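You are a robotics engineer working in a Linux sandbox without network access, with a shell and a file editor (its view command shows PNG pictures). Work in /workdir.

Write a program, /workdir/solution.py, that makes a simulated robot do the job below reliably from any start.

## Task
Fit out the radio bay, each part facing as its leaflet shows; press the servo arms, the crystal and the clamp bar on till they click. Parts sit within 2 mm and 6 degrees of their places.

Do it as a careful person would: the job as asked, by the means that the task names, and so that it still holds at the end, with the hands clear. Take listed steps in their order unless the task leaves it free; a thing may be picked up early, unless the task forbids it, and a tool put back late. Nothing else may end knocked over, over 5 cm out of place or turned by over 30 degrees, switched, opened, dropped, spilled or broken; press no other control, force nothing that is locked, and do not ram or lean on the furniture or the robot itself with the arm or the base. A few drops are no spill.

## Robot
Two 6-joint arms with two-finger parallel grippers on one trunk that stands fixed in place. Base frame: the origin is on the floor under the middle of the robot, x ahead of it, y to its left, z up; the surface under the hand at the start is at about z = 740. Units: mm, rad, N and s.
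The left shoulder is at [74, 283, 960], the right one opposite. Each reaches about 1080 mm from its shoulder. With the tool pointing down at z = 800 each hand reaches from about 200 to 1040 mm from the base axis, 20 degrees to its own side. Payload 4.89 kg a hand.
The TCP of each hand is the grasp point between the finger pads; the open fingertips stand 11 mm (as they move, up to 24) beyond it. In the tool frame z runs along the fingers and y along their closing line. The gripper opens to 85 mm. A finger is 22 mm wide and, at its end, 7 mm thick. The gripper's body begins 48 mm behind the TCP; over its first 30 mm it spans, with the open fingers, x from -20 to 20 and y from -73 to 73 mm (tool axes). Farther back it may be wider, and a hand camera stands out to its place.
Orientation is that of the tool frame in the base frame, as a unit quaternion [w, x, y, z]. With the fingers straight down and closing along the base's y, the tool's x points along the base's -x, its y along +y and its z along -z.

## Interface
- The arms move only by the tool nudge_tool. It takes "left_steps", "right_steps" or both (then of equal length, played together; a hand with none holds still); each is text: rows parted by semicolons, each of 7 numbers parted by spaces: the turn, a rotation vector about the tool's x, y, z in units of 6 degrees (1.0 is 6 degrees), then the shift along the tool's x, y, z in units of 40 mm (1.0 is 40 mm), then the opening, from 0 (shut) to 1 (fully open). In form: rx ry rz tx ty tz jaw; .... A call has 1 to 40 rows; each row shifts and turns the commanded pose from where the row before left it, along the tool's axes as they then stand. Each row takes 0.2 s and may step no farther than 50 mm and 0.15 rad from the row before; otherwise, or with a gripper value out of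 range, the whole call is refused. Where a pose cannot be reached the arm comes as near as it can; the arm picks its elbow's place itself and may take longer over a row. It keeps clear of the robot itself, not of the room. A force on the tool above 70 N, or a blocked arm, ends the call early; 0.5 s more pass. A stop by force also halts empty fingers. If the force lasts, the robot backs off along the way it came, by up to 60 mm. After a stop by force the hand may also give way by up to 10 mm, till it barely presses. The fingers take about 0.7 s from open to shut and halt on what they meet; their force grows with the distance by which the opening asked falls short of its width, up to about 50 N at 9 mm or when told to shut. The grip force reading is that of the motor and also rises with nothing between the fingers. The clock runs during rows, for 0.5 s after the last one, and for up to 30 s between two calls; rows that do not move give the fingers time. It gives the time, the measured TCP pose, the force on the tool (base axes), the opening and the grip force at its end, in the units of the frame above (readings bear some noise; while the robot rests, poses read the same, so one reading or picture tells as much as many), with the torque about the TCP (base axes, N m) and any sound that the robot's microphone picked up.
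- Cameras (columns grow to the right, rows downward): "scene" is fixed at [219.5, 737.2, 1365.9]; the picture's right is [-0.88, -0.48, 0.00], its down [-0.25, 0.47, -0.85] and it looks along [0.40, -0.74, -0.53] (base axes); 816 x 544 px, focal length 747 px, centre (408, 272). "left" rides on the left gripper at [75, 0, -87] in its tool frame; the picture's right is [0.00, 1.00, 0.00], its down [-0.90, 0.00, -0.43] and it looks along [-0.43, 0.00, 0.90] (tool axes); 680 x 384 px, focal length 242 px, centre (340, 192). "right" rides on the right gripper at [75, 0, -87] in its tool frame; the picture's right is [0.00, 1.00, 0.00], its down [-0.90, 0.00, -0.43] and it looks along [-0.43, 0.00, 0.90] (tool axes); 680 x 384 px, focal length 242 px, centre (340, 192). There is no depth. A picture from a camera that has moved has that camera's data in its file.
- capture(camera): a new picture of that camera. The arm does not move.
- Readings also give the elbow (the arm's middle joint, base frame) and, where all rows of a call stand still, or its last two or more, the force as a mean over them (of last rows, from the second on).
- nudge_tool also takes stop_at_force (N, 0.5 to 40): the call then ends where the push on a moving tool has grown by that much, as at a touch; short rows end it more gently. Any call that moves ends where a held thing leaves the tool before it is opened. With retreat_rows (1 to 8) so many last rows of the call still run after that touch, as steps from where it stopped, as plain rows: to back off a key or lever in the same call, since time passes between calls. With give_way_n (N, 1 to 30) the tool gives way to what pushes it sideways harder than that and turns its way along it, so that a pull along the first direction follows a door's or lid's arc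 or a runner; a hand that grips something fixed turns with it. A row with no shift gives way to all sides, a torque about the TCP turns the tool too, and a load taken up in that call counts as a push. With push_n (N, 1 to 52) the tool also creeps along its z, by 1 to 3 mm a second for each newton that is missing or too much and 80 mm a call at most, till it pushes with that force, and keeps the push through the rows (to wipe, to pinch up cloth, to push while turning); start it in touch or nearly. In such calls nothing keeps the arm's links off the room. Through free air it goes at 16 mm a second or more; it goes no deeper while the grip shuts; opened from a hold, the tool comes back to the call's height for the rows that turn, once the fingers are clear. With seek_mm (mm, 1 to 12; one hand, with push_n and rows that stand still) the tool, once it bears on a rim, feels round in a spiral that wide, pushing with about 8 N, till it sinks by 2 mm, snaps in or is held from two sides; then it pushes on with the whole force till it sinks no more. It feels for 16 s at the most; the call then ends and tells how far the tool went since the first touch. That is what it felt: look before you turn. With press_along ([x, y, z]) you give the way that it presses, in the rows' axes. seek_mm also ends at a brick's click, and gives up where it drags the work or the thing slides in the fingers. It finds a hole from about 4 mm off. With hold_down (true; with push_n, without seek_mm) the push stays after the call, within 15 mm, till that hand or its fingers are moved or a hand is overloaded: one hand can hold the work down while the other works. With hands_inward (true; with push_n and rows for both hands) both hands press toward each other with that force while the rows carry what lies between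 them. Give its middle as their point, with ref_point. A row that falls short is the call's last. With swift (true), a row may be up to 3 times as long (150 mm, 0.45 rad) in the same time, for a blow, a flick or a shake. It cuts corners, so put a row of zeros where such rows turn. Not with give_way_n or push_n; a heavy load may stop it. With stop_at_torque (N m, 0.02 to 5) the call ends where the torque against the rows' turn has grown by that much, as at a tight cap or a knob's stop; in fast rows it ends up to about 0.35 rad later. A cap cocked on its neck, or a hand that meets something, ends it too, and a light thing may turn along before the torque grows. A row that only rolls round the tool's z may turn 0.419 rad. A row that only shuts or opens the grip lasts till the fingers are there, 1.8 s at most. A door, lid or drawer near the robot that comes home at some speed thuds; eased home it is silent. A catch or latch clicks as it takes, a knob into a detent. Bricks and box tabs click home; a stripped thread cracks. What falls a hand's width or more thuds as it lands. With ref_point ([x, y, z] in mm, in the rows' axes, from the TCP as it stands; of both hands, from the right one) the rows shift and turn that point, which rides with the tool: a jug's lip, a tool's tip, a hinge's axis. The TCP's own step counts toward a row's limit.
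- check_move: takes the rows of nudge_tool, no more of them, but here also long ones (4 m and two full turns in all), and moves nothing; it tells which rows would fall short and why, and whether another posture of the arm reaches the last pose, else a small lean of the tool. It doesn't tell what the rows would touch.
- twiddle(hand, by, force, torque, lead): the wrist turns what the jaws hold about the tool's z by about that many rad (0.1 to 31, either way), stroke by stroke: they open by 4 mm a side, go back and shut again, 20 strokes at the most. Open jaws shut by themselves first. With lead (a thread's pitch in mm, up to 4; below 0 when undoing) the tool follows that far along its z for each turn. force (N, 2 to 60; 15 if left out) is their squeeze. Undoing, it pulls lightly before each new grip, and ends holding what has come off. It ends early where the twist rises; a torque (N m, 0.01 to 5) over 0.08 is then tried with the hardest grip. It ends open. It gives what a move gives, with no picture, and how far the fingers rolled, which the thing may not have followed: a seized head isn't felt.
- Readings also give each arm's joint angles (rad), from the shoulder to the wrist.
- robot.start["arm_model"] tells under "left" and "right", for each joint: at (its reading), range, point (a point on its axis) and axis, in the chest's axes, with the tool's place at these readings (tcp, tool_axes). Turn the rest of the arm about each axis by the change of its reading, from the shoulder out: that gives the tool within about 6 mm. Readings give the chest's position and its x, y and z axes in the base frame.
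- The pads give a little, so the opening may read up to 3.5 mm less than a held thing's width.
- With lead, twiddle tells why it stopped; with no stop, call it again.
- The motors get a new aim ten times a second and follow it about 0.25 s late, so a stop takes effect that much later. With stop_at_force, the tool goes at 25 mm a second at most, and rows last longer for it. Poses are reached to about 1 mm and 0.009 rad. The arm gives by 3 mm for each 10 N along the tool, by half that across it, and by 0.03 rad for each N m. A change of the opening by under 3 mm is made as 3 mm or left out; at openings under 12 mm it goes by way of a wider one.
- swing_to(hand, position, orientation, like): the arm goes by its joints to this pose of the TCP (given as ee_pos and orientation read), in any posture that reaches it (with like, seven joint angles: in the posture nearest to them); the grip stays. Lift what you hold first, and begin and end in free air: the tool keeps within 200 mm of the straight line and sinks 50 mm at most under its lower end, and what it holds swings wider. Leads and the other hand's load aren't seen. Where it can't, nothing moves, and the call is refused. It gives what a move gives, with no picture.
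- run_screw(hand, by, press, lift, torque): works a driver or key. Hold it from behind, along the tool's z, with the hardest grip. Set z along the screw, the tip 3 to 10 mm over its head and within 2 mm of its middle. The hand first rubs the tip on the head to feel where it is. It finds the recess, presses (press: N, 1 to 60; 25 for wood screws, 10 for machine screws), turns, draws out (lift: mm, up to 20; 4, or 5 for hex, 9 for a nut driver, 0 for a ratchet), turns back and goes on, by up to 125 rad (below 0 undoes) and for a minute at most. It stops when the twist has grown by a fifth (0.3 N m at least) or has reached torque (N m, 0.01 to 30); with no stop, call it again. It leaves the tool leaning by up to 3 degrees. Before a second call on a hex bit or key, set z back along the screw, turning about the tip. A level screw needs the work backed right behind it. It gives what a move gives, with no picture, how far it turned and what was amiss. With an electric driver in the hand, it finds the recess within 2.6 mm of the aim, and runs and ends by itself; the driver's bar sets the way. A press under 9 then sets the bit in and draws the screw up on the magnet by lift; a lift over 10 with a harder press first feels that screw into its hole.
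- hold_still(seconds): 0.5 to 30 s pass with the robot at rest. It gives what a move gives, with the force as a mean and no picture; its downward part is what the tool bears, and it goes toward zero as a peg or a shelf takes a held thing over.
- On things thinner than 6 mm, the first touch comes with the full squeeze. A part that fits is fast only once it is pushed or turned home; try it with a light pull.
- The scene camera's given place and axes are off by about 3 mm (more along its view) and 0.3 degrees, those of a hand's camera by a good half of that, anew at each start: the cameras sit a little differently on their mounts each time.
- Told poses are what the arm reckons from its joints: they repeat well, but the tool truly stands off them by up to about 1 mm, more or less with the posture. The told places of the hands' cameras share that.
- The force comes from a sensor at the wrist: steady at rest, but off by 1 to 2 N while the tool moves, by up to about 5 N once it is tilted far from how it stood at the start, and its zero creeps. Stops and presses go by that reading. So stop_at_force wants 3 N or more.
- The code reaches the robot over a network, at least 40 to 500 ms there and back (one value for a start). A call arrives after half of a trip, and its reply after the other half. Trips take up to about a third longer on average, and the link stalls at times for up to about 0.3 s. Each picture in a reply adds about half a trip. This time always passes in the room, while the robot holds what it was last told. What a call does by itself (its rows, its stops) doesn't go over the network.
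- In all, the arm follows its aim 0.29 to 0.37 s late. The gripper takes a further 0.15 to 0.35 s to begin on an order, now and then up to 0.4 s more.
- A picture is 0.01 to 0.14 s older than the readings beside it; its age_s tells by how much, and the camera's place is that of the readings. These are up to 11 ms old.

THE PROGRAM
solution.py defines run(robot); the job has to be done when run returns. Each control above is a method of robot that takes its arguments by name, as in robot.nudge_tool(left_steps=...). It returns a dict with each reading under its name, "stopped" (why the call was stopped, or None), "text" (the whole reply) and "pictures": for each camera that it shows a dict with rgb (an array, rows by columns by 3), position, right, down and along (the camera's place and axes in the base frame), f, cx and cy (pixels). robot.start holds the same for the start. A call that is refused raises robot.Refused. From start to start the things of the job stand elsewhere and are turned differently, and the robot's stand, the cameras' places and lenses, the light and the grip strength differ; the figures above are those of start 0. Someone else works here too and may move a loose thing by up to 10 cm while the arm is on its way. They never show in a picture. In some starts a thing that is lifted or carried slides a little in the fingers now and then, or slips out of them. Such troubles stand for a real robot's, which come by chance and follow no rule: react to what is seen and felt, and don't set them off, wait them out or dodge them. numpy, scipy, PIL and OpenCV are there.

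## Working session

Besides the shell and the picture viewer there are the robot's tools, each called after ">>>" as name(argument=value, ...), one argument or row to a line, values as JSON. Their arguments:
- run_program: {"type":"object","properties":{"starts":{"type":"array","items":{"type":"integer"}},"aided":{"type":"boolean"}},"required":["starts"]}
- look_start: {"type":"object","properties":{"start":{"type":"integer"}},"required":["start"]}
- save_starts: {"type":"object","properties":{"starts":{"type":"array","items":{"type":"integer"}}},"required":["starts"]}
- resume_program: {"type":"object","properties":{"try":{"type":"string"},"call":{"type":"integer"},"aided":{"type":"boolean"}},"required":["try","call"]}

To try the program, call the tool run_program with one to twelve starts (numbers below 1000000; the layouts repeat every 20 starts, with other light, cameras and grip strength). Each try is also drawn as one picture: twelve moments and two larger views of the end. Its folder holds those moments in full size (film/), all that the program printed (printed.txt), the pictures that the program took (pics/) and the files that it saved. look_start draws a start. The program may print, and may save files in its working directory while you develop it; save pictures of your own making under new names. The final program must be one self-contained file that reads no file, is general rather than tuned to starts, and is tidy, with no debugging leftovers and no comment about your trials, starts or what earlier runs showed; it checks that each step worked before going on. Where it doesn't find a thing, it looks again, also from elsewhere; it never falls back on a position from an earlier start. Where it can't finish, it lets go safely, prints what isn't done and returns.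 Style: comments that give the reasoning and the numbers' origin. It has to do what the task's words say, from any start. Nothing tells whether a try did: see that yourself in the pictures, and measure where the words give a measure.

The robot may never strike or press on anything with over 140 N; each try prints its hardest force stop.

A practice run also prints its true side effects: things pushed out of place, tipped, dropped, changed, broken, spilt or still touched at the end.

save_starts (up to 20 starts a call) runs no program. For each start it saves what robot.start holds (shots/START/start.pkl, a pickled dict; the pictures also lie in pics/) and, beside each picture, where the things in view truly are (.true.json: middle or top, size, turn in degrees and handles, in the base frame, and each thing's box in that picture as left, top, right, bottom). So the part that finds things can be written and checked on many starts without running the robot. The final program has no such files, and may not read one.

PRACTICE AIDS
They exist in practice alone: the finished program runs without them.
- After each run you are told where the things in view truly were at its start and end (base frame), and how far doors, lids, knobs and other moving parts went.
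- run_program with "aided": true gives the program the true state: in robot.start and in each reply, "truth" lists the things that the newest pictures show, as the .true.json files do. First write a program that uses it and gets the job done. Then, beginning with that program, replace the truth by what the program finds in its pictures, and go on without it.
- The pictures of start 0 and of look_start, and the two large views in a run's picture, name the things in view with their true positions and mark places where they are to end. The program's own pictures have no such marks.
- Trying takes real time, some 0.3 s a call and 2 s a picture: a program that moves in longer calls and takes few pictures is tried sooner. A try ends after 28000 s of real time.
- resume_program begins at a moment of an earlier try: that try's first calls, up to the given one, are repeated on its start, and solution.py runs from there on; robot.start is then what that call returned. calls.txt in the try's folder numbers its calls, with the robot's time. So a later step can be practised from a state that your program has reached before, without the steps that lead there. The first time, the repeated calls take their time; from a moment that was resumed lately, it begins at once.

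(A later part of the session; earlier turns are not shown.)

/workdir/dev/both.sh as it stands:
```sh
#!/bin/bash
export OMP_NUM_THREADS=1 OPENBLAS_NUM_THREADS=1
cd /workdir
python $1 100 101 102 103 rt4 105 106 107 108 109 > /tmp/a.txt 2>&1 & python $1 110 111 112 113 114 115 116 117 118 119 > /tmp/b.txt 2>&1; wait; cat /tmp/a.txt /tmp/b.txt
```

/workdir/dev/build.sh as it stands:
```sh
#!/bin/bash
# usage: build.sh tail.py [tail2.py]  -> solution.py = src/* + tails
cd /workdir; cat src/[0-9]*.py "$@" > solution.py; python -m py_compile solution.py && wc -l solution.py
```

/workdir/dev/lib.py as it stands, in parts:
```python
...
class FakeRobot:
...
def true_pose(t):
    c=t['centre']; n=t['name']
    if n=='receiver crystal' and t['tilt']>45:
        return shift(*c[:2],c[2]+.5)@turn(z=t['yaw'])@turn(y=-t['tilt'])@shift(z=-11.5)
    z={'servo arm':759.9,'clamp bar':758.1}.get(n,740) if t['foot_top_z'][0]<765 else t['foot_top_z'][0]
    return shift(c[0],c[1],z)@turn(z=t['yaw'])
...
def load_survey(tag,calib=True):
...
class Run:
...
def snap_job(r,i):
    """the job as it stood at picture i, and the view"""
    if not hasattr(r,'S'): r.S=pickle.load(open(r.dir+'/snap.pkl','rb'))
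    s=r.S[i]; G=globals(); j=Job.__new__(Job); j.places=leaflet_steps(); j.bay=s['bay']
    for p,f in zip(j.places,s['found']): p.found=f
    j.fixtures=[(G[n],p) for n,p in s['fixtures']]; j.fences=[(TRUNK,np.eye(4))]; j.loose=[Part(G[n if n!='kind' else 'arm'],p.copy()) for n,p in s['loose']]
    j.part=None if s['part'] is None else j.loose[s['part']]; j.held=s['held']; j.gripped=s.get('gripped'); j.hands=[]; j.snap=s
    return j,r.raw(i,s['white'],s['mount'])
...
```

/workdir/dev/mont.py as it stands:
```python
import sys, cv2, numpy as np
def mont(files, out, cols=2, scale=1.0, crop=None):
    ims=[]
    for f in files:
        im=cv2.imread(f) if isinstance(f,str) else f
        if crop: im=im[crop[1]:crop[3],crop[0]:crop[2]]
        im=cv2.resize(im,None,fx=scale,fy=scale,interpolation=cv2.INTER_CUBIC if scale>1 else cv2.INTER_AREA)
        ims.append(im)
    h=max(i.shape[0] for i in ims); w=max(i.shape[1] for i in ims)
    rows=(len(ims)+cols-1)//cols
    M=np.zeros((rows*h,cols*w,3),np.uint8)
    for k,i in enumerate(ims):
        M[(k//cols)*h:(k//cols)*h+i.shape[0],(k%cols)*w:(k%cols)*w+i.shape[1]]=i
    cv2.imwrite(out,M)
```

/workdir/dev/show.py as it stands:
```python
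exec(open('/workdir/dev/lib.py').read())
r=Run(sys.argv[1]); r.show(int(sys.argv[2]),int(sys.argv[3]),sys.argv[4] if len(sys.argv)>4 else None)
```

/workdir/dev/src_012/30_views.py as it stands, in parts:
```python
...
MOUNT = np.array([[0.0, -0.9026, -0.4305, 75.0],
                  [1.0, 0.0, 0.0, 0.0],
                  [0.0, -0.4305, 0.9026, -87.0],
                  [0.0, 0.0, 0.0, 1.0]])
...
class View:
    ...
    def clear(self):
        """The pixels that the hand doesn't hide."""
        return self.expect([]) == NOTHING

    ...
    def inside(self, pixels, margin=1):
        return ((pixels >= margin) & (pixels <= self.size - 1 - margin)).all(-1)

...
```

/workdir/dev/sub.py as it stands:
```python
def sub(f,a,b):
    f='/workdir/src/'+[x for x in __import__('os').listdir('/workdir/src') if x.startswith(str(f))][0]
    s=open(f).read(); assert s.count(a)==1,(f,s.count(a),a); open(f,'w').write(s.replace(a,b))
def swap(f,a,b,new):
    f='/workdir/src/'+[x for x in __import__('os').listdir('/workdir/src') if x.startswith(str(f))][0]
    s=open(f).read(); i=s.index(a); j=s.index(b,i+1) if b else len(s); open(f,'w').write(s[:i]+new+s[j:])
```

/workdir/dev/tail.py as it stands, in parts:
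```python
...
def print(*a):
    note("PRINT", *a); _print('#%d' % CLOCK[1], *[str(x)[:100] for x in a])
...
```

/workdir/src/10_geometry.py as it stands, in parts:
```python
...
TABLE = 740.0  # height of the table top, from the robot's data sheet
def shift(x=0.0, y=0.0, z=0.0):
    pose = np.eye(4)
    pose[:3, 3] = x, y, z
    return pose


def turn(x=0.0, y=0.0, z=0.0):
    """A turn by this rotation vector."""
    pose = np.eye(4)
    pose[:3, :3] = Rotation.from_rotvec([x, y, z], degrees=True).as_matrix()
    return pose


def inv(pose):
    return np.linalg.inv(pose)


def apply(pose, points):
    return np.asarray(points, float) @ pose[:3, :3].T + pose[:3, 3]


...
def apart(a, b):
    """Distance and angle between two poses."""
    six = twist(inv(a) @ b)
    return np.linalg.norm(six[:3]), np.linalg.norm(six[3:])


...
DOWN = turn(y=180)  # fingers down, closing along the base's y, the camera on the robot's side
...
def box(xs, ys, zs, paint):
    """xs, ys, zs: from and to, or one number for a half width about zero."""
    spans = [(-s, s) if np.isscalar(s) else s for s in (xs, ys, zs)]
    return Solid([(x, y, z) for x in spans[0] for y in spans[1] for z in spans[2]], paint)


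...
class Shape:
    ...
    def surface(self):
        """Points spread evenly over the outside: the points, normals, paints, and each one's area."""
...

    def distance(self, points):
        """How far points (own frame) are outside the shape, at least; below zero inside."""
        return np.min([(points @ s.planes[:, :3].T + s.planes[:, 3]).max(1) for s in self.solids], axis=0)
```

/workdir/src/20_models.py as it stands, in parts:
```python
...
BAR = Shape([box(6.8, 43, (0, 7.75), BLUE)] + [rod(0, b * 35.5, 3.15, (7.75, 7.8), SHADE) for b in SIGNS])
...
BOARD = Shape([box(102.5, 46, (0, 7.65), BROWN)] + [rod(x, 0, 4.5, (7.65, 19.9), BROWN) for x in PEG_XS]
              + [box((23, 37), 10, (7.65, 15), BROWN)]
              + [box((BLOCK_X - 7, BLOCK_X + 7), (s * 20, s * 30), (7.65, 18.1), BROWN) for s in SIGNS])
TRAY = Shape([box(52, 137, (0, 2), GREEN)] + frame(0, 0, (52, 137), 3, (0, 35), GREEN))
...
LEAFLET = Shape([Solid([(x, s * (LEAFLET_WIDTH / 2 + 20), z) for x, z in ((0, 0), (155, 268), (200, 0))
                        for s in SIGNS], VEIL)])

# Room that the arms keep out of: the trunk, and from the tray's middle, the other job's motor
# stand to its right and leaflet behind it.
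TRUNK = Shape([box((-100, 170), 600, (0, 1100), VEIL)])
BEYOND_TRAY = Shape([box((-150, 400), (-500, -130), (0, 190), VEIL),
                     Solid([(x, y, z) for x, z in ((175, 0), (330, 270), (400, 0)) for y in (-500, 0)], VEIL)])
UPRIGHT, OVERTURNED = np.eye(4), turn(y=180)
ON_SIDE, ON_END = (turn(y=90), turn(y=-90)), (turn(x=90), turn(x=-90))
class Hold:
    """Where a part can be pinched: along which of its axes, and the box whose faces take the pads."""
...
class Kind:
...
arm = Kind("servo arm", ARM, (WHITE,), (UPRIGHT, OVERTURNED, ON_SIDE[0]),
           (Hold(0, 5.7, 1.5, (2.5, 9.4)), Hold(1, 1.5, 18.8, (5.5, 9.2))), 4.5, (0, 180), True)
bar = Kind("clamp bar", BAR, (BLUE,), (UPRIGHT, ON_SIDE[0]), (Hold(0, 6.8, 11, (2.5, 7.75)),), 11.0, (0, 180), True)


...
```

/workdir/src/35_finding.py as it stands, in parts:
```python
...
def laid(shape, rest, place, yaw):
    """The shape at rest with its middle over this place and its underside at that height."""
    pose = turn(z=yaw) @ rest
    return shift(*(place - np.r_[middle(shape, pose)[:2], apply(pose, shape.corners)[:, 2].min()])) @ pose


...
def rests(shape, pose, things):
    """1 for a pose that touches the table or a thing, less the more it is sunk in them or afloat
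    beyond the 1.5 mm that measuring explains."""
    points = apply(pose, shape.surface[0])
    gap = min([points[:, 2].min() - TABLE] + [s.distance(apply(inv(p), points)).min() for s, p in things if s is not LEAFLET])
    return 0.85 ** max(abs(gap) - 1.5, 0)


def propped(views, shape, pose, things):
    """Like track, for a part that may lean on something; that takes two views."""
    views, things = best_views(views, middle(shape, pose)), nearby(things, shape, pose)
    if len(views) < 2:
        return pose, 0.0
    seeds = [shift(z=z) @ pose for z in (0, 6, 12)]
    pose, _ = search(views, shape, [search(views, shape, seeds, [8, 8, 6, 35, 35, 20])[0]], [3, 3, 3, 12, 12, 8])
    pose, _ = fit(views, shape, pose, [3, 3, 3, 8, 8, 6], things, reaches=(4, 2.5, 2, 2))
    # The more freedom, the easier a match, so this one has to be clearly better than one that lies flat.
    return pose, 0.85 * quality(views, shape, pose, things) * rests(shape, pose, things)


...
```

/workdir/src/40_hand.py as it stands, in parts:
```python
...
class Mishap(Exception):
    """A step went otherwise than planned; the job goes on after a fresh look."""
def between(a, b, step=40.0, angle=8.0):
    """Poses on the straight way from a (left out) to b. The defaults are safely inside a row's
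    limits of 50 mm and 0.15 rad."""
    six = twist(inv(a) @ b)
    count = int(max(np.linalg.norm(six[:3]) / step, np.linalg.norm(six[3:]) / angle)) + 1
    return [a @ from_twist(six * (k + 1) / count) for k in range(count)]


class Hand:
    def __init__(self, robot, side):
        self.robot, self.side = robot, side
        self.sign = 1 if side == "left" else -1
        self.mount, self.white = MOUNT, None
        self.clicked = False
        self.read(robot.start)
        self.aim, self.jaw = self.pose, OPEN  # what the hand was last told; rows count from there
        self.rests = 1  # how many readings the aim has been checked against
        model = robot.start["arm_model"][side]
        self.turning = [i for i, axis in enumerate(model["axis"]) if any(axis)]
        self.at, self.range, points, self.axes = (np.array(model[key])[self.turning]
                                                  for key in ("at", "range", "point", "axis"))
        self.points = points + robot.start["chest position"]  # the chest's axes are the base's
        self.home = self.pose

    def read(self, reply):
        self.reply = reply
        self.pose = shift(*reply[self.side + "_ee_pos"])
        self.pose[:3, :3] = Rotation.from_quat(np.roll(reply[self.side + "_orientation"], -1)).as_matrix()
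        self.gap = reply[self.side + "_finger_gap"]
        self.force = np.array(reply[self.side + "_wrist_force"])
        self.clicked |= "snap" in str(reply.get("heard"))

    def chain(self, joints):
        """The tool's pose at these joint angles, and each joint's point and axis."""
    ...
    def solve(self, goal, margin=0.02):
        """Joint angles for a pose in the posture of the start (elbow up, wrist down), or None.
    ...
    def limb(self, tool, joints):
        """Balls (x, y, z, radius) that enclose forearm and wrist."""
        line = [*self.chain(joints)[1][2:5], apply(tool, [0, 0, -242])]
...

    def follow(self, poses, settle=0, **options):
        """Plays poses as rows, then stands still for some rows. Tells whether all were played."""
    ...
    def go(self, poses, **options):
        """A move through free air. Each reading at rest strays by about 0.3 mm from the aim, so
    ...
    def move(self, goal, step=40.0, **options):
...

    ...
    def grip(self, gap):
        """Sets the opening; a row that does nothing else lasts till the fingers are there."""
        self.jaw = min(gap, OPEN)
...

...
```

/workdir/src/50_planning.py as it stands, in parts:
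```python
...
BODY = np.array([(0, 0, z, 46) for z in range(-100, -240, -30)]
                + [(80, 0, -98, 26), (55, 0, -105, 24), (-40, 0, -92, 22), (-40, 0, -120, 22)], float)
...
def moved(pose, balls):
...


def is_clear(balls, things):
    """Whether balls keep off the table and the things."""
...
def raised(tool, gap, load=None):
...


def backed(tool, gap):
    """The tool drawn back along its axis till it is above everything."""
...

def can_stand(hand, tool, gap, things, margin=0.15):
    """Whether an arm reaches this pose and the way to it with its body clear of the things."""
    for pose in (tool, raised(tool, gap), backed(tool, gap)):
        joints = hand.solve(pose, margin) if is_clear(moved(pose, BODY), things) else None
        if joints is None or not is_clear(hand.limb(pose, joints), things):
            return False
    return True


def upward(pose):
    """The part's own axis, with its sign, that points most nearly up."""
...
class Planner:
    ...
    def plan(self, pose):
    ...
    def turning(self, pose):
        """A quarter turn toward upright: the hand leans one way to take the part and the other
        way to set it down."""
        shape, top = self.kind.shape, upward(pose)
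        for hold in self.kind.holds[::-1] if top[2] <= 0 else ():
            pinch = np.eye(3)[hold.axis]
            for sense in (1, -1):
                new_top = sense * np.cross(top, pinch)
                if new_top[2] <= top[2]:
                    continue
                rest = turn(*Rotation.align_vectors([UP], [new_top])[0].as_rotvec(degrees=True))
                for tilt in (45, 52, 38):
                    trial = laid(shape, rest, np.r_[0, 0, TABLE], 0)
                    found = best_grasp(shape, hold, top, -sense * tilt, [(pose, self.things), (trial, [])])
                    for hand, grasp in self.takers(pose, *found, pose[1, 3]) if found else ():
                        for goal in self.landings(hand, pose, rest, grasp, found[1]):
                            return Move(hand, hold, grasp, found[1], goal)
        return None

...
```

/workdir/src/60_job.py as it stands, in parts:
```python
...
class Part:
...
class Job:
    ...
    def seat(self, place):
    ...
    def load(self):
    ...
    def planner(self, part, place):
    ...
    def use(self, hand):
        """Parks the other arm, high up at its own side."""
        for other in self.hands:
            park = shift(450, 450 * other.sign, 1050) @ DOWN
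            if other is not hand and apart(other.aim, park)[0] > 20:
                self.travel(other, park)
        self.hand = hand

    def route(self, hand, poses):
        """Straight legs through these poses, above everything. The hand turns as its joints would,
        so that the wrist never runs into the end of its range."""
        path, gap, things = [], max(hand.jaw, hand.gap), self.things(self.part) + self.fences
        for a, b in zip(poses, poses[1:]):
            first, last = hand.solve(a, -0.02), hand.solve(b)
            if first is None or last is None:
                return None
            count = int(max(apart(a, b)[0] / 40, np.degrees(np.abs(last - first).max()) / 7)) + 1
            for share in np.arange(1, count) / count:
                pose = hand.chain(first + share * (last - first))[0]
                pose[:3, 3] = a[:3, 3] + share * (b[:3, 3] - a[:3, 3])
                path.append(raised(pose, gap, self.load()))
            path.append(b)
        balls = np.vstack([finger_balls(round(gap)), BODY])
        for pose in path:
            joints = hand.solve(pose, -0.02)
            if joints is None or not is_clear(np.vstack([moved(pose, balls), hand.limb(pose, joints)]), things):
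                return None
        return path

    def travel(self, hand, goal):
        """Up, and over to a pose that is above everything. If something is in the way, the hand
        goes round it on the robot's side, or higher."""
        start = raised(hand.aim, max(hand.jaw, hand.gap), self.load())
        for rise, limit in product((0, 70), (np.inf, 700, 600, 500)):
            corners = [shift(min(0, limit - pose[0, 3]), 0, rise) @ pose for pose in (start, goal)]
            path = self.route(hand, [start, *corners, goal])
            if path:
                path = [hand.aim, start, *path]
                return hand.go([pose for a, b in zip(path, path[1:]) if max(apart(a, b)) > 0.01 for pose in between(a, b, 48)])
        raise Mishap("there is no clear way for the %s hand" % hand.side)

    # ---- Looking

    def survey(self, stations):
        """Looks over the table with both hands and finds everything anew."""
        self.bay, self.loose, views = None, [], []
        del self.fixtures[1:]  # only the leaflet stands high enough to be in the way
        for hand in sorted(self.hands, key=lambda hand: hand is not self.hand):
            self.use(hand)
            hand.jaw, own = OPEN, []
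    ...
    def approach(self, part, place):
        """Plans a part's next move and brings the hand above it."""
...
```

```bash
cd /workdir && cat dev/t13.py; cat > dev/t21.py <<'E'
exec(open('/workdir/dev/lib.py').read())
r=Run('start214'); j,v=snap_job(r,186)
class RB: start=r.start
hands=[Hand(RB,'left'),Hand(RB,'right')]; j.hands=hands
j.fences=[(TRUNK,np.eye(4)),(BEYOND_TRAY,shift(600,-311,740))]
j.places[6].found=j.places[6].seat; j.loose=[p for p in j.loose if p.kind is not receiver]
part=[p for p in j.loose if p.kind is crystal][0]
m=j.planner(part,j.places[7]).plan(part.pose); h=m.hand; goal=backed(part.pose@m.grasp,m.gap); print(goal)
start=shift(450,-450,1050)@DOWN; gap=25
print(h.solve(start),h.solve(goal))
things=j.things()+j.fences
for rise in (0,70):
    a,b=shift(z=rise)@start,shift(z=rise)@goal; first,last=h.solve(a,-.02),h.solve(b); print(first,last)
    if last is None: continue
    for share in np.arange(1,15)/15:
        pose=h.chain(first+share*(last-first))[0]; pose[:3,3]=a[:3,3]+share*(b[:3,3]-a[:3,3]); pose=raised(pose,gap)
        q=h.solve(pose,-.02); print(pose[:3,3],pose[:3,2],q,q is not None and [is_clear(np.vstack([moved(pose,BODY),h.limb(pose,q)]),[t]) for t in things[:1]+things[-2:]])
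print(h.range)
E
python dev/t21.py
```

```text
exec(open('/workdir/dev/lib.py').read())
KIND={'standard servo':servo,'radio receiver':receiver,'receiver pack':pack,'receiver crystal':crystal,'servo arm':arm,'clamp bar':bar}
for tag in sys.argv[1:]:
    V,TR,log=load_survey(tag); r=FakeRobot(0); hands=[Hand(r,'left'),Hand(r,'right')]
    fix=[]
    for t in TR:
        if t['name']=='leaflet': fix.append((LEAFLET,shift(*t['centre'][:2],TABLE)@turn(z=t['yaw']+90)@shift(x=-99)))
        if t['name']=='green scrap tray': fix.append((TRAY,true_pose(t)))
        if t['name']=='small parts board': fix.append((BOARD,true_pose(t)))
        if t['name']=='radio bay': bay=true_pose(t); fix.append((BAY,bay))
    fix.append((Shape([box((-100,170),600,(0,1100),VEIL)]),np.eye(4)))
    loose=[[KIND[t['name']],true_pose(t)] for t in TR if t['name'] in KIND]
    out=tag; t0=time.time()
    for pl in leaflet_steps():
        seat=bay@(pl.host.seat@pl.seat if pl.host else pl.seat)
        part=[p for p in loose if p[0] is pl.kind][0]; loose=[p for p in loose if p is not part]
        out+=' |'+pl.kind.name[-3:]
        for k in range(5):
            m=Planner(hands,pl.kind,seat,fix+[(k.shape,p) for k,p in loose]).plan(part[1])
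            if m is None: out+=' NONE'; break
            tool=part[1]@m.grasp; tilt=np.degrees(np.arccos(min(1,-tool[2,2])))
            tip=apply(m.grasp,[0,0,fingertip(m.hold.width)])
            out+=' %s%s'%(m.hand.side[0],'%.0f'%tilt if tilt>1 else '')
            if m.gap<m.hold.width+10: out+='n'
            if m.final:
                if (seat@m.goal@m.grasp)[0,0]>.5: out+='*'
                if np.abs(tip-m.hold.centre+[0,0,m.hold.half[2]]).max()>.1: out+=str(tip)
                break
            out+='>(%d,%d)'%tuple(m.goal[:2,3]); part[1]=m.goal
            if tag=='102': print(tip)
        fix.append((pl.kind.shape,seat))
    print(out,'%.1fs'%(time.time()-t0),flush=True)
[[  -0.64   -0.42    0.64  483.28]
 [  -0.3     0.91    0.3  -124.12]
 [  -0.71    0.     -0.71  858.47]
 [   0.      0.      0.      1.  ]]
[-0.43 -0.28  2.05  1.77  1.57 -0.43] [ 0.3   0.44  2.52  3.74  1.48 -0.1 ]
[-0.43 -0.28  2.05  1.77  1.57 -0.43] [ 0.3   0.44  2.52  3.74  1.48 -0.1 ]
[ 452.22 -428.27 1037.23] [ 0.05 -0.01 -1.  ] [-0.37 -0.3   2.11  1.86  1.57 -0.4 ] [True, True, True]
[ 454.44 -406.55 1024.46] [ 0.1  -0.02 -0.99] [-0.32 -0.31  2.17  1.96  1.56 -0.37] [True, True, True]
[ 456.66 -384.82 1011.69] [ 0.15 -0.02 -0.99] [-0.27 -0.32  2.22  2.06  1.55 -0.34] [True, True, True]
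[ 458.87 -363.1   998.93] [ 0.21 -0.02 -0.98] [-0.21 -0.32  2.28  2.17  1.55 -0.32] [True, True, True]
[ 461.09 -341.37  986.16] [ 0.26 -0.02 -0.97] [-0.16 -0.3   2.33  2.28  1.55 -0.29] [True, True, True]
[ 463.31 -319.65  973.39] [ 0.31 -0.   -0.95] [-0.1  -0.28  2.38  2.41  1.54 -0.26] [True, True, True]
[ 465.53 -297.92  960.62] [ 0.36  0.01 -0.93] [-0.05 -0.25  2.42  2.54  1.54 -0.24] [True, True, True]
[ 467.75 -276.2   947.85] [ 0.41  0.04 -0.91] [ 0.   -0.2   2.46  2.68  1.54 -0.21] [True, True, True]
[ 469.97 -254.47  935.08] [ 0.45  0.06 -0.89] [ 0.05 -0.14  2.49  2.82  1.53 -0.19] [True, True, True]
[ 472.19 -232.75  922.31] [ 0.49  0.09 -0.87] [ 0.1  -0.07  2.52  2.97  1.53 -0.17] [True, False, True]
[ 474.41 -211.02  909.54] [ 0.53  0.13 -0.84] [ 0.15  0.02  2.54  3.13  1.52 -0.15] [True, False, True]
[ 476.62 -189.3   896.78] [ 0.56  0.17 -0.81] [ 0.19  0.12  2.55  3.29  1.52 -0.13] [True, True, True]
[ 478.84 -167.57  884.01] [ 0.59  0.21 -0.78] [ 0.23  0.22  2.55  3.45  1.51 -0.12] [True, True, True]
[ 481.06 -145.85  871.24] [ 0.62  0.25 -0.74] [ 0.27  0.33  2.54  3.6   1.49 -0.11] [True, True, True]
[-0.43 -0.3   1.88  1.58  1.57 -0.43] [ 0.3   0.17  2.5   3.45  1.48 -0.1 ]
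[ 452.22 -428.27 1107.23] [ 0.05 -0.01 -1.  ] [-0.37 -0.33  1.94  1.67  1.57 -0.4 ] [True, True, True]
[ 454.44 -406.55 1094.46] [ 0.1  -0.02 -0.99] [-0.32 -0.35  2.01  1.76  1.56 -0.37] [True, True, True]
[ 456.66 -384.82 1081.69] [ 0.15 -0.02 -0.99] [-0.27 -0.36  2.07  1.86  1.55 -0.34] [True, True, True]
[ 458.87 -363.1  1068.93] [ 0.21 -0.02 -0.98] [-0.21 -0.37  2.13  1.96  1.55 -0.32] [True, True, True]
[ 461.09 -341.37 1056.16] [ 0.26 -0.02 -0.97] [-0.16 -0.38  2.18  2.07  1.55 -0.29] [True, True, True]
[ 463.31 -319.65 1043.39] [ 0.31 -0.   -0.95] [-0.1  -0.37  2.24  2.18  1.54 -0.26] [True, True, True]
[ 465.53 -297.92 1030.62] [ 0.36  0.01 -0.93] [-0.05 -0.35  2.28  2.3   1.54 -0.24] [True, True, True]
[ 467.75 -276.2  1017.85] [ 0.41  0.04 -0.91] [ 0.   -0.33  2.33  2.42  1.54 -0.21] [True, True, True]
[ 469.97 -254.47 1005.08] [ 0.45  0.06 -0.89] [ 0.05 -0.29  2.37  2.55  1.53 -0.19] [True, True, True]
[ 472.19 -232.75  992.31] [ 0.49  0.09 -0.87] [ 0.1  -0.24  2.41  2.69  1.53 -0.17] [True, True, True]
[ 474.41 -211.02  979.54] [ 0.53  0.13 -0.84] [ 0.15 -0.18  2.44  2.84  1.52 -0.15] [True, True, True]
[ 476.62 -189.3   966.78] [ 0.56  0.17 -0.81] [ 0.19 -0.11  2.47  2.99  1.52 -0.13] [True, True, True]
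[ 478.84 -167.57  954.01] [ 0.59  0.21 -0.78] [ 0.23 -0.02  2.49  3.14  1.51 -0.12] [True, False, True]
[ 481.06 -145.85  941.24] [ 0.62  0.25 -0.74] [ 0.27  0.07  2.5   3.3   1.49 -0.11] [True, True, True]
[[-2.97  2.97]
 [-1.66  1.95]
 [ 0.03  2.86]
 [-1.15  4.76]
 [-2.97  2.97]
 [-3.05  3.05]]
```

```bash
cd /workdir && cat > /tmp/e.py <<'E'
exec(open('/workdir/dev/sub.py').read())
swap(60,'    def travel(self','    # ---- Looking','''    def travel(self, hand, goal):
        """Up, and over to a pose that is above everything. If the straight way isn't clear, wider
        and wider detours are tried."""
        start, dice = raised(hand.aim, max(hand.jaw, hand.gap), self.load()), np.random.default_rng(0)
        for spread in np.linspace(0, 1, 100) ** 0.5:
            corners = [shift(*spread * dice.uniform([-250, -100, 0], [200, 100, 150])) @ pose for pose in (start, goal)]
            path = self.route(hand, [start, *corners, goal])
            if path:
                note("detour", spread) if spread else None
                path = [hand.aim, start, *path]
                return hand.go([pose for a, b in zip(path, path[1:]) if max(apart(a, b)) > 0.01 for pose in between(a, b, 48)])
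        raise Mishap("there is no clear way for the %s hand" % hand.side)

''')
sub(60,'''            park = shift(450, 450 * other.sign, 1050) @ DOWN
            if other is not hand and apart(other.aim, park)[0] > 20:
                self.travel(other, park)''','''            if other is not hand and apart(other.aim, other.park)[0] > 20:
                self.travel(other, other.park)''')
sub(60,'self.things(self.part) + self.fences\n','self.things(self.part) + self.fences + [hand.twin]\n')
sub(40,'''        self.mount, self.white = MOUNT, None
''','''        self.park = shift(450, 450 * self.sign, 1050) @ DOWN  # high up at its own side
        self.twin = (PARKED, shift(450, -450 * self.sign, 1050))  # the other arm, when parked
        self.mount, self.white = MOUNT, None
''')
sub(60,'"""Parks the other arm, high up at its own side."""','"""Parks the other arm."""')
sub(20,'''# Room that the arms keep out of: the trunk, and from the tray's middle, the other job's motor
# stand to its right and leaflet behind it.
TRUNK = Shape([box((-100, 170), 600, (0, 1100), VEIL)])
''','''# Room that an arm keeps out of: the trunk; the other arm, from its TCP; and from the tray's
# middle, the other job's motor stand to its right and leaflet behind it.
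TRUNK = Shape([box((-100, 170), 600, (0, 1100), VEIL)])
PARKED = Shape([box((-450, 80), 75, (-25, 450), VEIL)])
''')
sub(50,'''    for pose in (tool, raised(tool, gap), backed(tool, gap)):
''','''    things = things + [hand.twin]
    for pose in (tool, raised(tool, gap), backed(tool, gap)):
''')
E
python /tmp/e.py; cat > dev/t22.py <<'E'
# planner and routes for parts dropped anywhere on the table
exec(open('/workdir/dev/lib.py').read())
KIND={'standard servo':servo,'radio receiver':receiver,'receiver pack':pack,'receiver crystal':crystal,'servo arm':arm,'clamp bar':bar}
def world(tag):
    V,TR,log=load_survey(tag,False); j=Job(FakeRobot(0))
    for t in TR:
        if t['name']=='leaflet': j.fixtures.append((LEAFLET,shift(*t['centre'][:2],TABLE)@turn(z=t['yaw']+90)@shift(x=-99)))
        if t['name']=='green scrap tray': j.fixtures.append((TRAY,true_pose(t))); j.fences.append((BEYOND_TRAY,shift(*t['centre'][:2],TABLE)))
        if t['name']=='small parts board': j.fixtures.append((BOARD,true_pose(t)))
        if t['name']=='radio bay': j.bay=true_pose(t)
    j.loose=[Part(KIND[t['name']],true_pose(t)) for t in TR if t['name'] in KIND]
    for h in j.hands:
        h.aim=h.park; h.go=(lambda h:lambda poses,**k:setattr(h,'aim',poses[-1] if poses else h.aim))(h)
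    return j
DET=[]
def note(*a):
    if a[0]=='detour': DET.append(round(a[1],1))
def chain(j,part,pl):
    out=''
    try:
        for k in range(6):
            j.approach(part,pl); m=j.move; h=j.hand; h.gap=m.hold.width
            tool=part.pose@m.grasp; tilt=np.degrees(np.arccos(min(1,-tool[2,2]))); out+=' %s%s'%(h.side[0],'%.0f'%tilt if tilt>1 else '')
            h.aim=shift(z=15)@tool; j.part=part; j.held=inv(m.grasp); goal=j.seat(pl)@m.goal if m.final else m.goal
            j.travel(h,raised(goal@m.grasp,h.gap,j.load())); j.part=None; part.pose=goal; h.aim=backed(goal@m.grasp@shift(z=-30),m.gap)
            if m.final: return out,True
    except Mishap as e: out+=' '+str(e)[9:20]
    j.part=None
    for h in j.hands: h.aim=h.park
    return out,False
if sys.argv[0].endswith('t22.py'):
  for tag in sys.argv[1:]:
    j=world(tag); dice=np.random.default_rng(int(tag[-1])); t0=time.time(); out=tag; DET.clear()
    for pl in j.places:
        part=[p for p in j.loose if p.kind is pl.kind][0]; was=part.pose; seat=j.seat(pl)
        for n in range(3):
            if n<2:
                for _ in range(50):
                    xy=was[:2,3]+dice.uniform(0,.8)*(seat-was)[:2,3]+dice.normal(0,30,2); rest=pl.kind.rests[dice.integers(len(pl.kind.rests))]
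                    part.pose=laid(pl.kind.shape,rest,np.r_[xy,TABLE],dice.uniform(0,360))
                    if min(s.distance(apply(inv(p),apply(part.pose,pl.kind.shape.surface[0]))).min() for s,p in j.things(part))>0: break
            else: part.pose=was
            p0=part.pose; room=min(s.distance(apply(inv(p),apply(part.pose,pl.kind.shape.surface[0]))).min() for s,p in j.things(part))
            o,ok=chain(j,part,pl)
            if not ok: out+='\n    FAIL %s %s up%s room %.0f:%s'%(pl.kind.name,p0[:2,3].round(),upward(p0).astype(int),room,o)
        pl.found=inv(j.bay)@seat; j.loose.remove(part)
    print(out,'\n    detours',DET,'%.0fs'%(time.time()-t0),flush=True)
E
time dev/both.sh dev/t22.py
```

```text
100
    FAIL servo arm [622.  72.] up[-1  0  0] room 6: no way to t
    FAIL servo arm [643.   5.] up[-1  0  0] room 9: no way to t
    FAIL clamp bar [625.  27.] up[-1  0  0] room 15: no way to t
    FAIL clamp bar [652.  47.] up[-1  0  0] room 13: no way to t 
    detours [np.float64(0.1), np.float64(0.1), np.float64(0.1), np.float64(0.1), np.float64(0.1)] 10s
101
    FAIL clamp bar [654. -81.] up[-1  0  0] room -9: no way to t
    FAIL clamp bar [578. -56.] up[0 0 1] room 6: no way to t 
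    detours [np.float64(0.2), np.float64(0.1)] 11s
102
    FAIL clamp bar [617.  57.] up[-1  0  0] room 4: no way to t
    FAIL clamp bar [607.  60.] up[-1  0  0] room 12: no way to t 
    detours [np.float64(0.1), np.float64(0.1), np.float64(0.1), np.float64(0.2)] 8s
103
    FAIL servo arm [544. 147.] up[-1  0  0] room 1: no way to t
    FAIL servo arm [596. -18.] up[ 0  0 -1] room -2: no way to t
    FAIL clamp bar [537.   2.] up[0 0 1] room -4: no way to t
    FAIL clamp bar [581.   4.] up[-1  0  0] room 7: no way to t 
    detours [np.float64(0.1)] 12s
rt4
    FAIL servo [641.  31.] up[ 0 -1  0] room 4: no way to t
    FAIL servo [879. 161.] up[ 0 -1  0] room 8: no way to t
    FAIL clamp bar [620. -14.] up[-1  0  0] room 9: no way to t
    FAIL clamp bar [637. -71.] up[-1  0  0] room 4: no way to t 
    detours [] 13s
105 
    detours [] 12s
106
    FAIL servo arm [636. 183.] up[-1  0  0] room 1: no way to t
    FAIL servo arm [639. 124.] up[-1  0  0] room 2: no way to t
    FAIL clamp bar [655. 102.] up[-1  0  0] room 11: no way to t 
    detours [np.float64(0.4), np.float64(0.2), np.float64(0.2), np.float64(0.1)] 10s
107
    FAIL clamp bar [690.   7.] up[-1  0  0] room 9: no way to t 
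    detours [] 9s
108 
    detours [] 11s
109
    FAIL servo arm [604. 172.] up[-1  0  0] room 3: no way to t
    FAIL clamp bar [634. 160.] up[-1  0  0] room -9: no way to t 
    detours [np.float64(0.1)] 7s
110
    FAIL servo arm [605. 102.] up[-1  0  0] room 3: no way to t
    FAIL clamp bar [ 655. -123.] up[-1  0  0] room -9: no way to t
    FAIL clamp bar [ 674. -129.] up[-1  0  0] room 1: no way to t 
    detours [np.float64(0.2), np.float64(0.1)] 10s
111
    FAIL clamp bar [643. -67.] up[-1  0  0] room 30: no way to t 
    detours [np.float64(0.1), np.float64(0.1), np.float64(0.1), np.float64(0.1)] 10s
112 
    detours [np.float64(0.4)] 10s
113
    FAIL receiver [ 678. -219.] up[-1  0  0] room 5: no way to t
    FAIL clamp bar [ 556. -203.] up[-1  0  0] room 16: no way to t 
    detours [np.float64(0.4), np.float64(0.1), np.float64(0.2)] 14s
114
    FAIL clamp bar [582. 146.] up[-1  0  0] room 9: no way to t
    FAIL clamp bar [585. 104.] up[-1  0  0] room 29: no way to t 
    detours [np.float64(0.1), np.float64(0.1)] 13s
115
    FAIL clamp bar [581. -44.] up[-1  0  0] room 2: no way to t
    FAIL clamp bar [584. 120.] up[-1  0  0] room 6: no way to t 
    detours [] 11s
116
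    FAIL servo arm [545.  84.] up[ 0  0 -1] room 3: no way to t
    FAIL servo arm [549.  27.] up[ 0  0 -1] room 0: no way to t
    FAIL clamp bar [ 568. -136.] up[-1  0  0] room 12: no way to t 
    detours [np.float64(0.3), np.float64(0.1)] 11s
117
    FAIL clamp bar [615. 105.] up[-1  0  0] room 26: no way to t 
    detours [] 11s
118
    FAIL servo arm [569. 123.] up[-1  0  0] room 1: no way to t 
    detours [] 10s
119
    FAIL clamp bar [568. -50.] up[-1  0  0] room 5: no way to t
    FAIL clamp bar [ 568. -138.] up[0 0 1] room 3: no way to t 
    detours [np.float64(0.1)] 8s
real	1m49.327s
user	3m33.135s
sys	0m0.456s
```

```bash
cd /workdir && python dev/show.py start215 22 32 "standard servo" | cut -c1-200; python dev/show.py start215 90 98 "standard servo" | cut -c1-200;  python dev/show.py start218 55 63 "standard servo" | cut -c1-200; grep -h " survey" runs/015_start21[58]/notes.txt | cut -c1-700
```

```text
22 l rows 4 {} -> [574.  313.  806.2] F [ 0.7 -0.3 -0.7] gap 20.0 
23 l rows 12 {} -> [656.9  35.4 886.4] F [ 1.   0.6 -0.1] gap 17.6 
24 look l true [657.0, 35.0, 849.0] yaw -92.0 tilt 7 intool [-0.04 -0.47 37.4 ]
       #24 70s held [0.46 0.48 0.49 0.51] [-0.08  0.41  8.5 ] [ 0.09 -0.03 -0.08]
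       #24 70s bay [0.80] [ 0.25  0.09  0.    0.   -0.    0.13]
25 l rows 3 {'stop_at_': 6} -> [657.   35.4 848.8] F [ 0.6 -0.3  0.2] gap 17.6 
26 look l true [657.0, 35.0, 811.0] yaw -92.0 tilt 7 intool [ 0.06 -0.55 37.8 ]
       #26 74s held [0.17 0.46 0.46 0.47] [-0.04  0.49  8.43] [ 0.12  0.12 -0.12]
       #26 74s bay [0.81] [ 0.1   0.13  0.    0.    0.   -0.06]
27 l rows 3 {'stop_at_': 6} -> [657.   35.4 845.5] F [ 0.7 -0.6  0.5] gap 17.6 
28 l rows 11 {'stop_at_': 10, 'give_way': 2} -> [657.   35.4 841. ] F [ 0.5 -1.5  1.4] gap 14.7  5 (left hand): the force on the tool changed by as much as was asked; the commanded pose now li
29 look l true [657.0, 36.0, 802.0] yaw -93.0 tilt 1 intool [ 0.17  0.52 39.  ]
       #29 78s PRINT Trouble with a servo: the servo has slipped.
30 l rows 10 {} -> [500.5 199.5 895.1] F [ 0.9 -0.5  0.4] gap 14.7 
31 l rows 4 {'stop_at_': 8} -> [500.2 199.  815.5] F [ 0.5  0.1 -0.3] gap 14.7 
90 look l true [419.0, 289.0, 762.0] yaw -62.0 tilt 0 intool [ 0.22  0.2  64.1 ]
       #90 209s sight servo [0.79 0.28] [ 0.15 -0.29 -0.   -0.    0.   -0.14]
91 l rows 4 {'stop_at_': 6} -> [418.9 288.7 790.7] F [0.3 0.  0.3] gap 31.7 
92 l rows 1 {} -> [418.9 288.7 790.7] F [0.3 0.4 0.9] gap 20.0 
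93 look l true [419.0, 289.0, 762.0] yaw -61.0 tilt 0 intool [-0.16  0.17 28.7 ]
       #93 214s held [0.73] [0.05 0.11 0.02] [ 0.01 -0.2   0.02]
94 l rows 4 {} -> [418.8 288.7 806.1] F [ 0.1 -0.8 -0.3] gap 20.0 
95 l rows 15 {} -> [440.6 256.6 885.7] F [-0.4 -0.7  0.5] gap 0.0  4 (left hand): the held thing left the tool; the commanded pose is now the measured one
       #95 217s PRINT Trouble with a servo: the left hand was stopped: stopped in row 4 (left hand): the held thing left the tool; the commanded pose is now the measured one.
96 l rows 1 {} -> [441.  256.5 885.6] F [-0.5 -0.6  0.3] gap 30.1 
97 l rows 3 {} -> [440.8 256.6 915.7] F [ 0.9 -0.3 -0.1] gap 30.1 
55 l rows 3 {'stop_at_': 8} -> [541.5 331.2 826.5] F [-0.2 -0.3  0.4] gap 32.1 
56 look l true [541.0, 332.0, 762.0] yaw 84.0 tilt 0 intool [ 0.2   0.89 64.5 ]
       #56 144s sight servo [0.78 0.29] [ 0.06  0.09 -0.    0.    0.    0.13]
57 l rows 4 {'stop_at_': 6} -> [541.4 331.8 791.9] F [-0.4  0.6  0.7] gap 32.1 
58 l rows 1 {} -> [541.4 331.9 792. ] F [-0.5  0.9  0.9] gap 20.1 
59 look l true [541.0, 332.0, 762.0] yaw 84.0 tilt 0 intool [ 0.4  -0.06 30.  ]
       #59 149s held [0.70] [ 0.01 -0.02  0.04] [-0.   -0.49 -0.01]
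60 l rows 4 {} -> [541.2 331.7 808.5] F [0.1 0.8 1.2] gap 0.0  4 (left hand): the held thing left the tool; the commanded pose is now the measured one
       #60 153s PRINT Trouble with a servo: the left hand was stopped: stopped in row 4 (left hand): the held thing left the tool; the commanded pose is now the measured one.
61 l rows 1 {} -> [541.2 331.7 808.5] F [0.  0.3 0.1] gap 30.0 
62 l rows 4 {} -> [541.  331.5 859.3] F [-0.7  0.3 -0.1] gap 30.0 
#13 22s survey [[servo arm [509.00 69.00 760.00] [0.00 0.00 1.00]] [servo arm [508.00 35.00 760.00] [0.00 0.00 1.00]] [servo arm [507.00 -0.00 760.00] [0.00 0.00 1.00]] [clamp bar [505.00 -95.00 758.00] [0.00 0.00 1.00]] [servo [574.00 313.00 740.00] [0.00 0.00 1.00]] [servo [419.00 289.00 740.00] [0.00 0.00 1.00]] [servo [692.00 226.00 740.00] [0.00 0.00 1.00]] [receiver [619.00 -221.00 740.00] [0.00 0.00 1.00]] [pack [380.00 58.00 740.00] [0.00 0.00 1.00]] [crystal [730.00 -216.00 744.00] [-1.00 -0.00 -0.00]]]
#47 109s survey [[servo arm [509.00 70.00 760.00] [0.00 0.00 1.00]] [servo arm [508.00 35.00 760.00] [0.00 0.00 1.00]] [servo arm [508.00 0.00 760.00] [0.00 0.00 1.00]] [clamp bar [505.00 -95.00 758.00] [0.00 0.00 1.00]] [servo [501.00 200.00 740.00] [0.00 0.00 1.00]] [servo [692.00 226.00 740.00] [0.00 0.00 1.00]] [servo [419.00 289.00 740.00] [0.00 0.00 1.00]] [receiver [619.00 -221.00 740.00] [0.00 0.00 1.00]] [pack [380.00 59.00 740.00] [0.00 0.00 1.00]] [crystal [730.00 -216.00 744.00] [-1.00 -0.00 -0.00]]]
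#110 239s survey [[servo arm [509.00 70.00 760.00] [0.00 0.00 1.00]] [servo arm [508.00 34.00 760.00] [0.00 0.00 1.00]] [servo arm [507.00 0.00 760.00] [0.00 0.00 1.00]] [clamp bar [505.00 -95.00 758.00] [0.00 0.00 1.00]] [servo [409.00 293.00 750.00] [-1.00 -0.00 -0.00]] [receiver [619.00 -221.00 740.00] [0.00 0.00 1.00]] [pack [380.00 59.00 740.00] [0.00 0.00 1.00]] [crystal [730.00 -216.00 744.00] [-1.00 -0.00 -0.00]]]
#13 26s survey [[servo arm [510.00 155.00 760.00] [0.00 0.00 1.00]] [servo arm [510.00 120.00 760.00] [0.00 0.00 1.00]] [servo arm [510.00 85.00 760.00] [0.00 0.00 1.00]] [clamp bar [510.00 -9.00 758.00] [0.00 0.00 1.00]] [servo [392.00 121.00 740.00] [0.00 0.00 1.00]] [servo [526.00 226.00 740.00] [0.00 0.00 1.00]] [servo [542.00 331.00 740.00] [0.00 0.00 1.00]] [receiver [680.00 -174.00 740.00] [0.00 0.00 1.00]] [pack [627.00 -105.00 740.00] [0.00 0.00 1.00]] [crystal [622.00 20.00 744.00] [-1.00 -0.00 -0.00]]]
#75 180s survey [[servo arm [510.00 156.00 760.00] [0.00 0.00 1.00]] [servo arm [510.00 120.00 760.00] [0.00 0.00 1.00]] [servo arm [510.00 85.00 760.00] [0.00 0.00 1.00]] [clamp bar [510.00 -9.00 758.00] [0.00 0.00 1.00]] [servo [553.00 330.00 740.00] [0.00 0.00 1.00]] [receiver [680.00 -174.00 740.00] [0.00 0.00 1.00]] [pack [627.00 -105.00 740.00] [0.00 0.00 1.00]] [crystal [622.00 21.00 744.00] [-1.00 -0.00 -0.00]]]
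```

```bash
cd /workdir && cat > /tmp/e.py <<'E'
exec(open('/workdir/dev/sub.py').read())
sub(20,"(Hold(0, 5.7, 1.5, (2.5, 9.4)), Hold(1, 1.5, 18.8, (5.5, 9.2))), 4.5, (0, 180), True)",
"(Hold(0, 5.7, 1.5, (2.5, 9.4)), Hold(2, 4, 4, (0, 9.4)), Hold(1, 1.5, 18.8, (5.5, 9.2))), 4.5, (0, 180), True)")
sub(20,'''bar = Kind("clamp bar", BAR, (BLUE,), (UPRIGHT, ON_SIDE[0]), (Hold(0, 6.8, 11, (2.5, 7.75)),), 11.0, (0, 180), True)''',
'''bar = Kind("clamp bar", BAR, (BLUE,), (UPRIGHT, ON_SIDE[0]),
           (Hold(0, 6.8, 11, (2.5, 7.75)), Hold(2, 6.8, 11, (0, 7.75))), 11.0, (0, 180), True)''')
sub(50,"                if new_top[2] <= top[2]:","                if top[hold.axis] or new_top[2] <= top[2]:")
sub(10,'''    def distance(self, points):
        """How far points (own frame) are outside the shape, at least; below zero inside."""
        return np.min([(points @ s.planes[:, :3].T + s.planes[:, 3]).max(1) for s in self.solids], axis=0)


''','''    def distance(self, points, but=None):
        """How far points (own frame) are outside the solids, but for those of one paint; below
        zero inside. Off a corner it tells too little."""
        return np.min([(points @ s.planes[:, :3].T + s.planes[:, 3]).max(1) for s in self.solids if s.paint != but], axis=0)
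''')
sub(35,'''    gap = min([points[:, 2].min() - TABLE] + [s.distance(apply(inv(p), points)).min() for s, p in things if s is not LEAFLET])
    return 0.85 ** max(abs(gap) - 1.5, 0)''','''    gaps = [other.distance(apply(inv(at), points), but=SHADE).min() for other, at in things if other is not LEAFLET]
    return 0.85 ** max(abs(min(points[:, 2].min() - TABLE, *gaps)) - 1.5, 0)''')
sub(35,"for z in (0, 6, 12)]","for z in (0, -6, 6, 12)]")
E
python /tmp/e.py; sed -i 's/min(points\[:, 2\].min() - TABLE, \*gaps)/min([points[:, 2].min() - TABLE, *gaps])/' src/35_finding.py; cat > dev/drop.py <<'E'


# ---- development only: drops
DROP_KINDS = None
_travel = Job.travel
DICE = []; DROPPED = []
def travel(job, hand, goal):
    place = next((p for p in job.places if p.found is None), None)
    if not DICE: DICE.append(np.random.default_rng(int(abs(hand.robot.start["left_ee_pos"][0]) * 10)))
    if job.part and job.move.final and place not in DROPPED and (DROP_KINDS is None or place.kind.name in DROP_KINDS):
        DROPPED.append(place); go = hand.go
        def broken(poses, **kw):
            n = max(1, min(len(poses), int(round(DICE[0].uniform(0.25, 1.05) * len(poses)))))
            hand.follow(poses[:n]); hand.grip(hand.gap + 8); note("DROP", place.kind.name, hand.pose[:3, 3]); hand.grip(0)
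            raise Mishap("dropped on purpose")
        hand.go = broken
        try: return _travel(job, hand, goal)
        finally: del hand.go
    return _travel(job, hand, goal)
Job.travel = travel
ATTEMPTS = 5
E
dev/both.sh dev/t22.py | grep FAIL; dev/build.sh dev/tail.py dev/drop.py
```

```text
    FAIL clamp bar [625.  27.] up[-1  0  0] room 15: no way to t
    FAIL clamp bar [652.  47.] up[-1  0  0] room 13: no way to t 
    FAIL clamp bar [654. -81.] up[-1  0  0] room -9: no way to t
    FAIL clamp bar [578. -56.] up[0 0 1] room 6: no way to t 
    FAIL clamp bar [617.  57.] up[-1  0  0] room 4: no way to t
    FAIL clamp bar [607.  60.] up[-1  0  0] room 12: no way to t 
    FAIL servo arm [596. -18.] up[ 0  0 -1] room -2: no way to t
    FAIL clamp bar [537.   2.] up[0 0 1] room -4: no way to t
    FAIL clamp bar [581.   4.] up[-1  0  0] room 7: no way to t 
    FAIL servo [641.  31.] up[ 0 -1  0] room 4: no way to t
    FAIL servo [879. 161.] up[ 0 -1  0] room 8: no way to t
    FAIL clamp bar [620. -14.] up[-1  0  0] room 9: no way to t
    FAIL clamp bar [637. -71.] up[-1  0  0] room 4: no way to t 
    FAIL clamp bar [655. 102.] up[-1  0  0] room 11: no way to t 
    FAIL clamp bar [690.   7.] up[-1  0  0] room 9: no way to t 
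    FAIL clamp bar [634. 160.] up[-1  0  0] room -9: no way to t 
    FAIL clamp bar [ 655. -123.] up[-1  0  0] room -9: no way to t
    FAIL clamp bar [ 674. -129.] up[-1  0  0] room 1: no way to t 
    FAIL clamp bar [643. -67.] up[-1  0  0] room 30: no way to t 
    FAIL receiver [ 678. -219.] up[-1  0  0] room 5: no way to t
    FAIL clamp bar [ 556. -203.] up[-1  0  0] room 16: no way to t 
    FAIL clamp bar [582. 146.] up[-1  0  0] room 9: no way to t
    FAIL clamp bar [585. 104.] up[-1  0  0] room 29: no way to t 
    FAIL clamp bar [581. -44.] up[-1  0  0] room 2: no way to t
    FAIL clamp bar [584. 120.] up[-1  0  0] room 6: no way to t 
    FAIL servo arm [545.  84.] up[ 0  0 -1] room 3: no way to t
    FAIL servo arm [549.  27.] up[ 0  0 -1] room 0: no way to t
    FAIL clamp bar [ 568. -136.] up[-1  0  0] room 12: no way to t 
    FAIL clamp bar [615. 105.] up[-1  0  0] room 26: no way to t 
    FAIL clamp bar [568. -50.] up[-1  0  0] room 5: no way to t
    FAIL clamp bar [ 568. -138.] up[0 0 1] room 3: no way to t 
1648 solution.py
```

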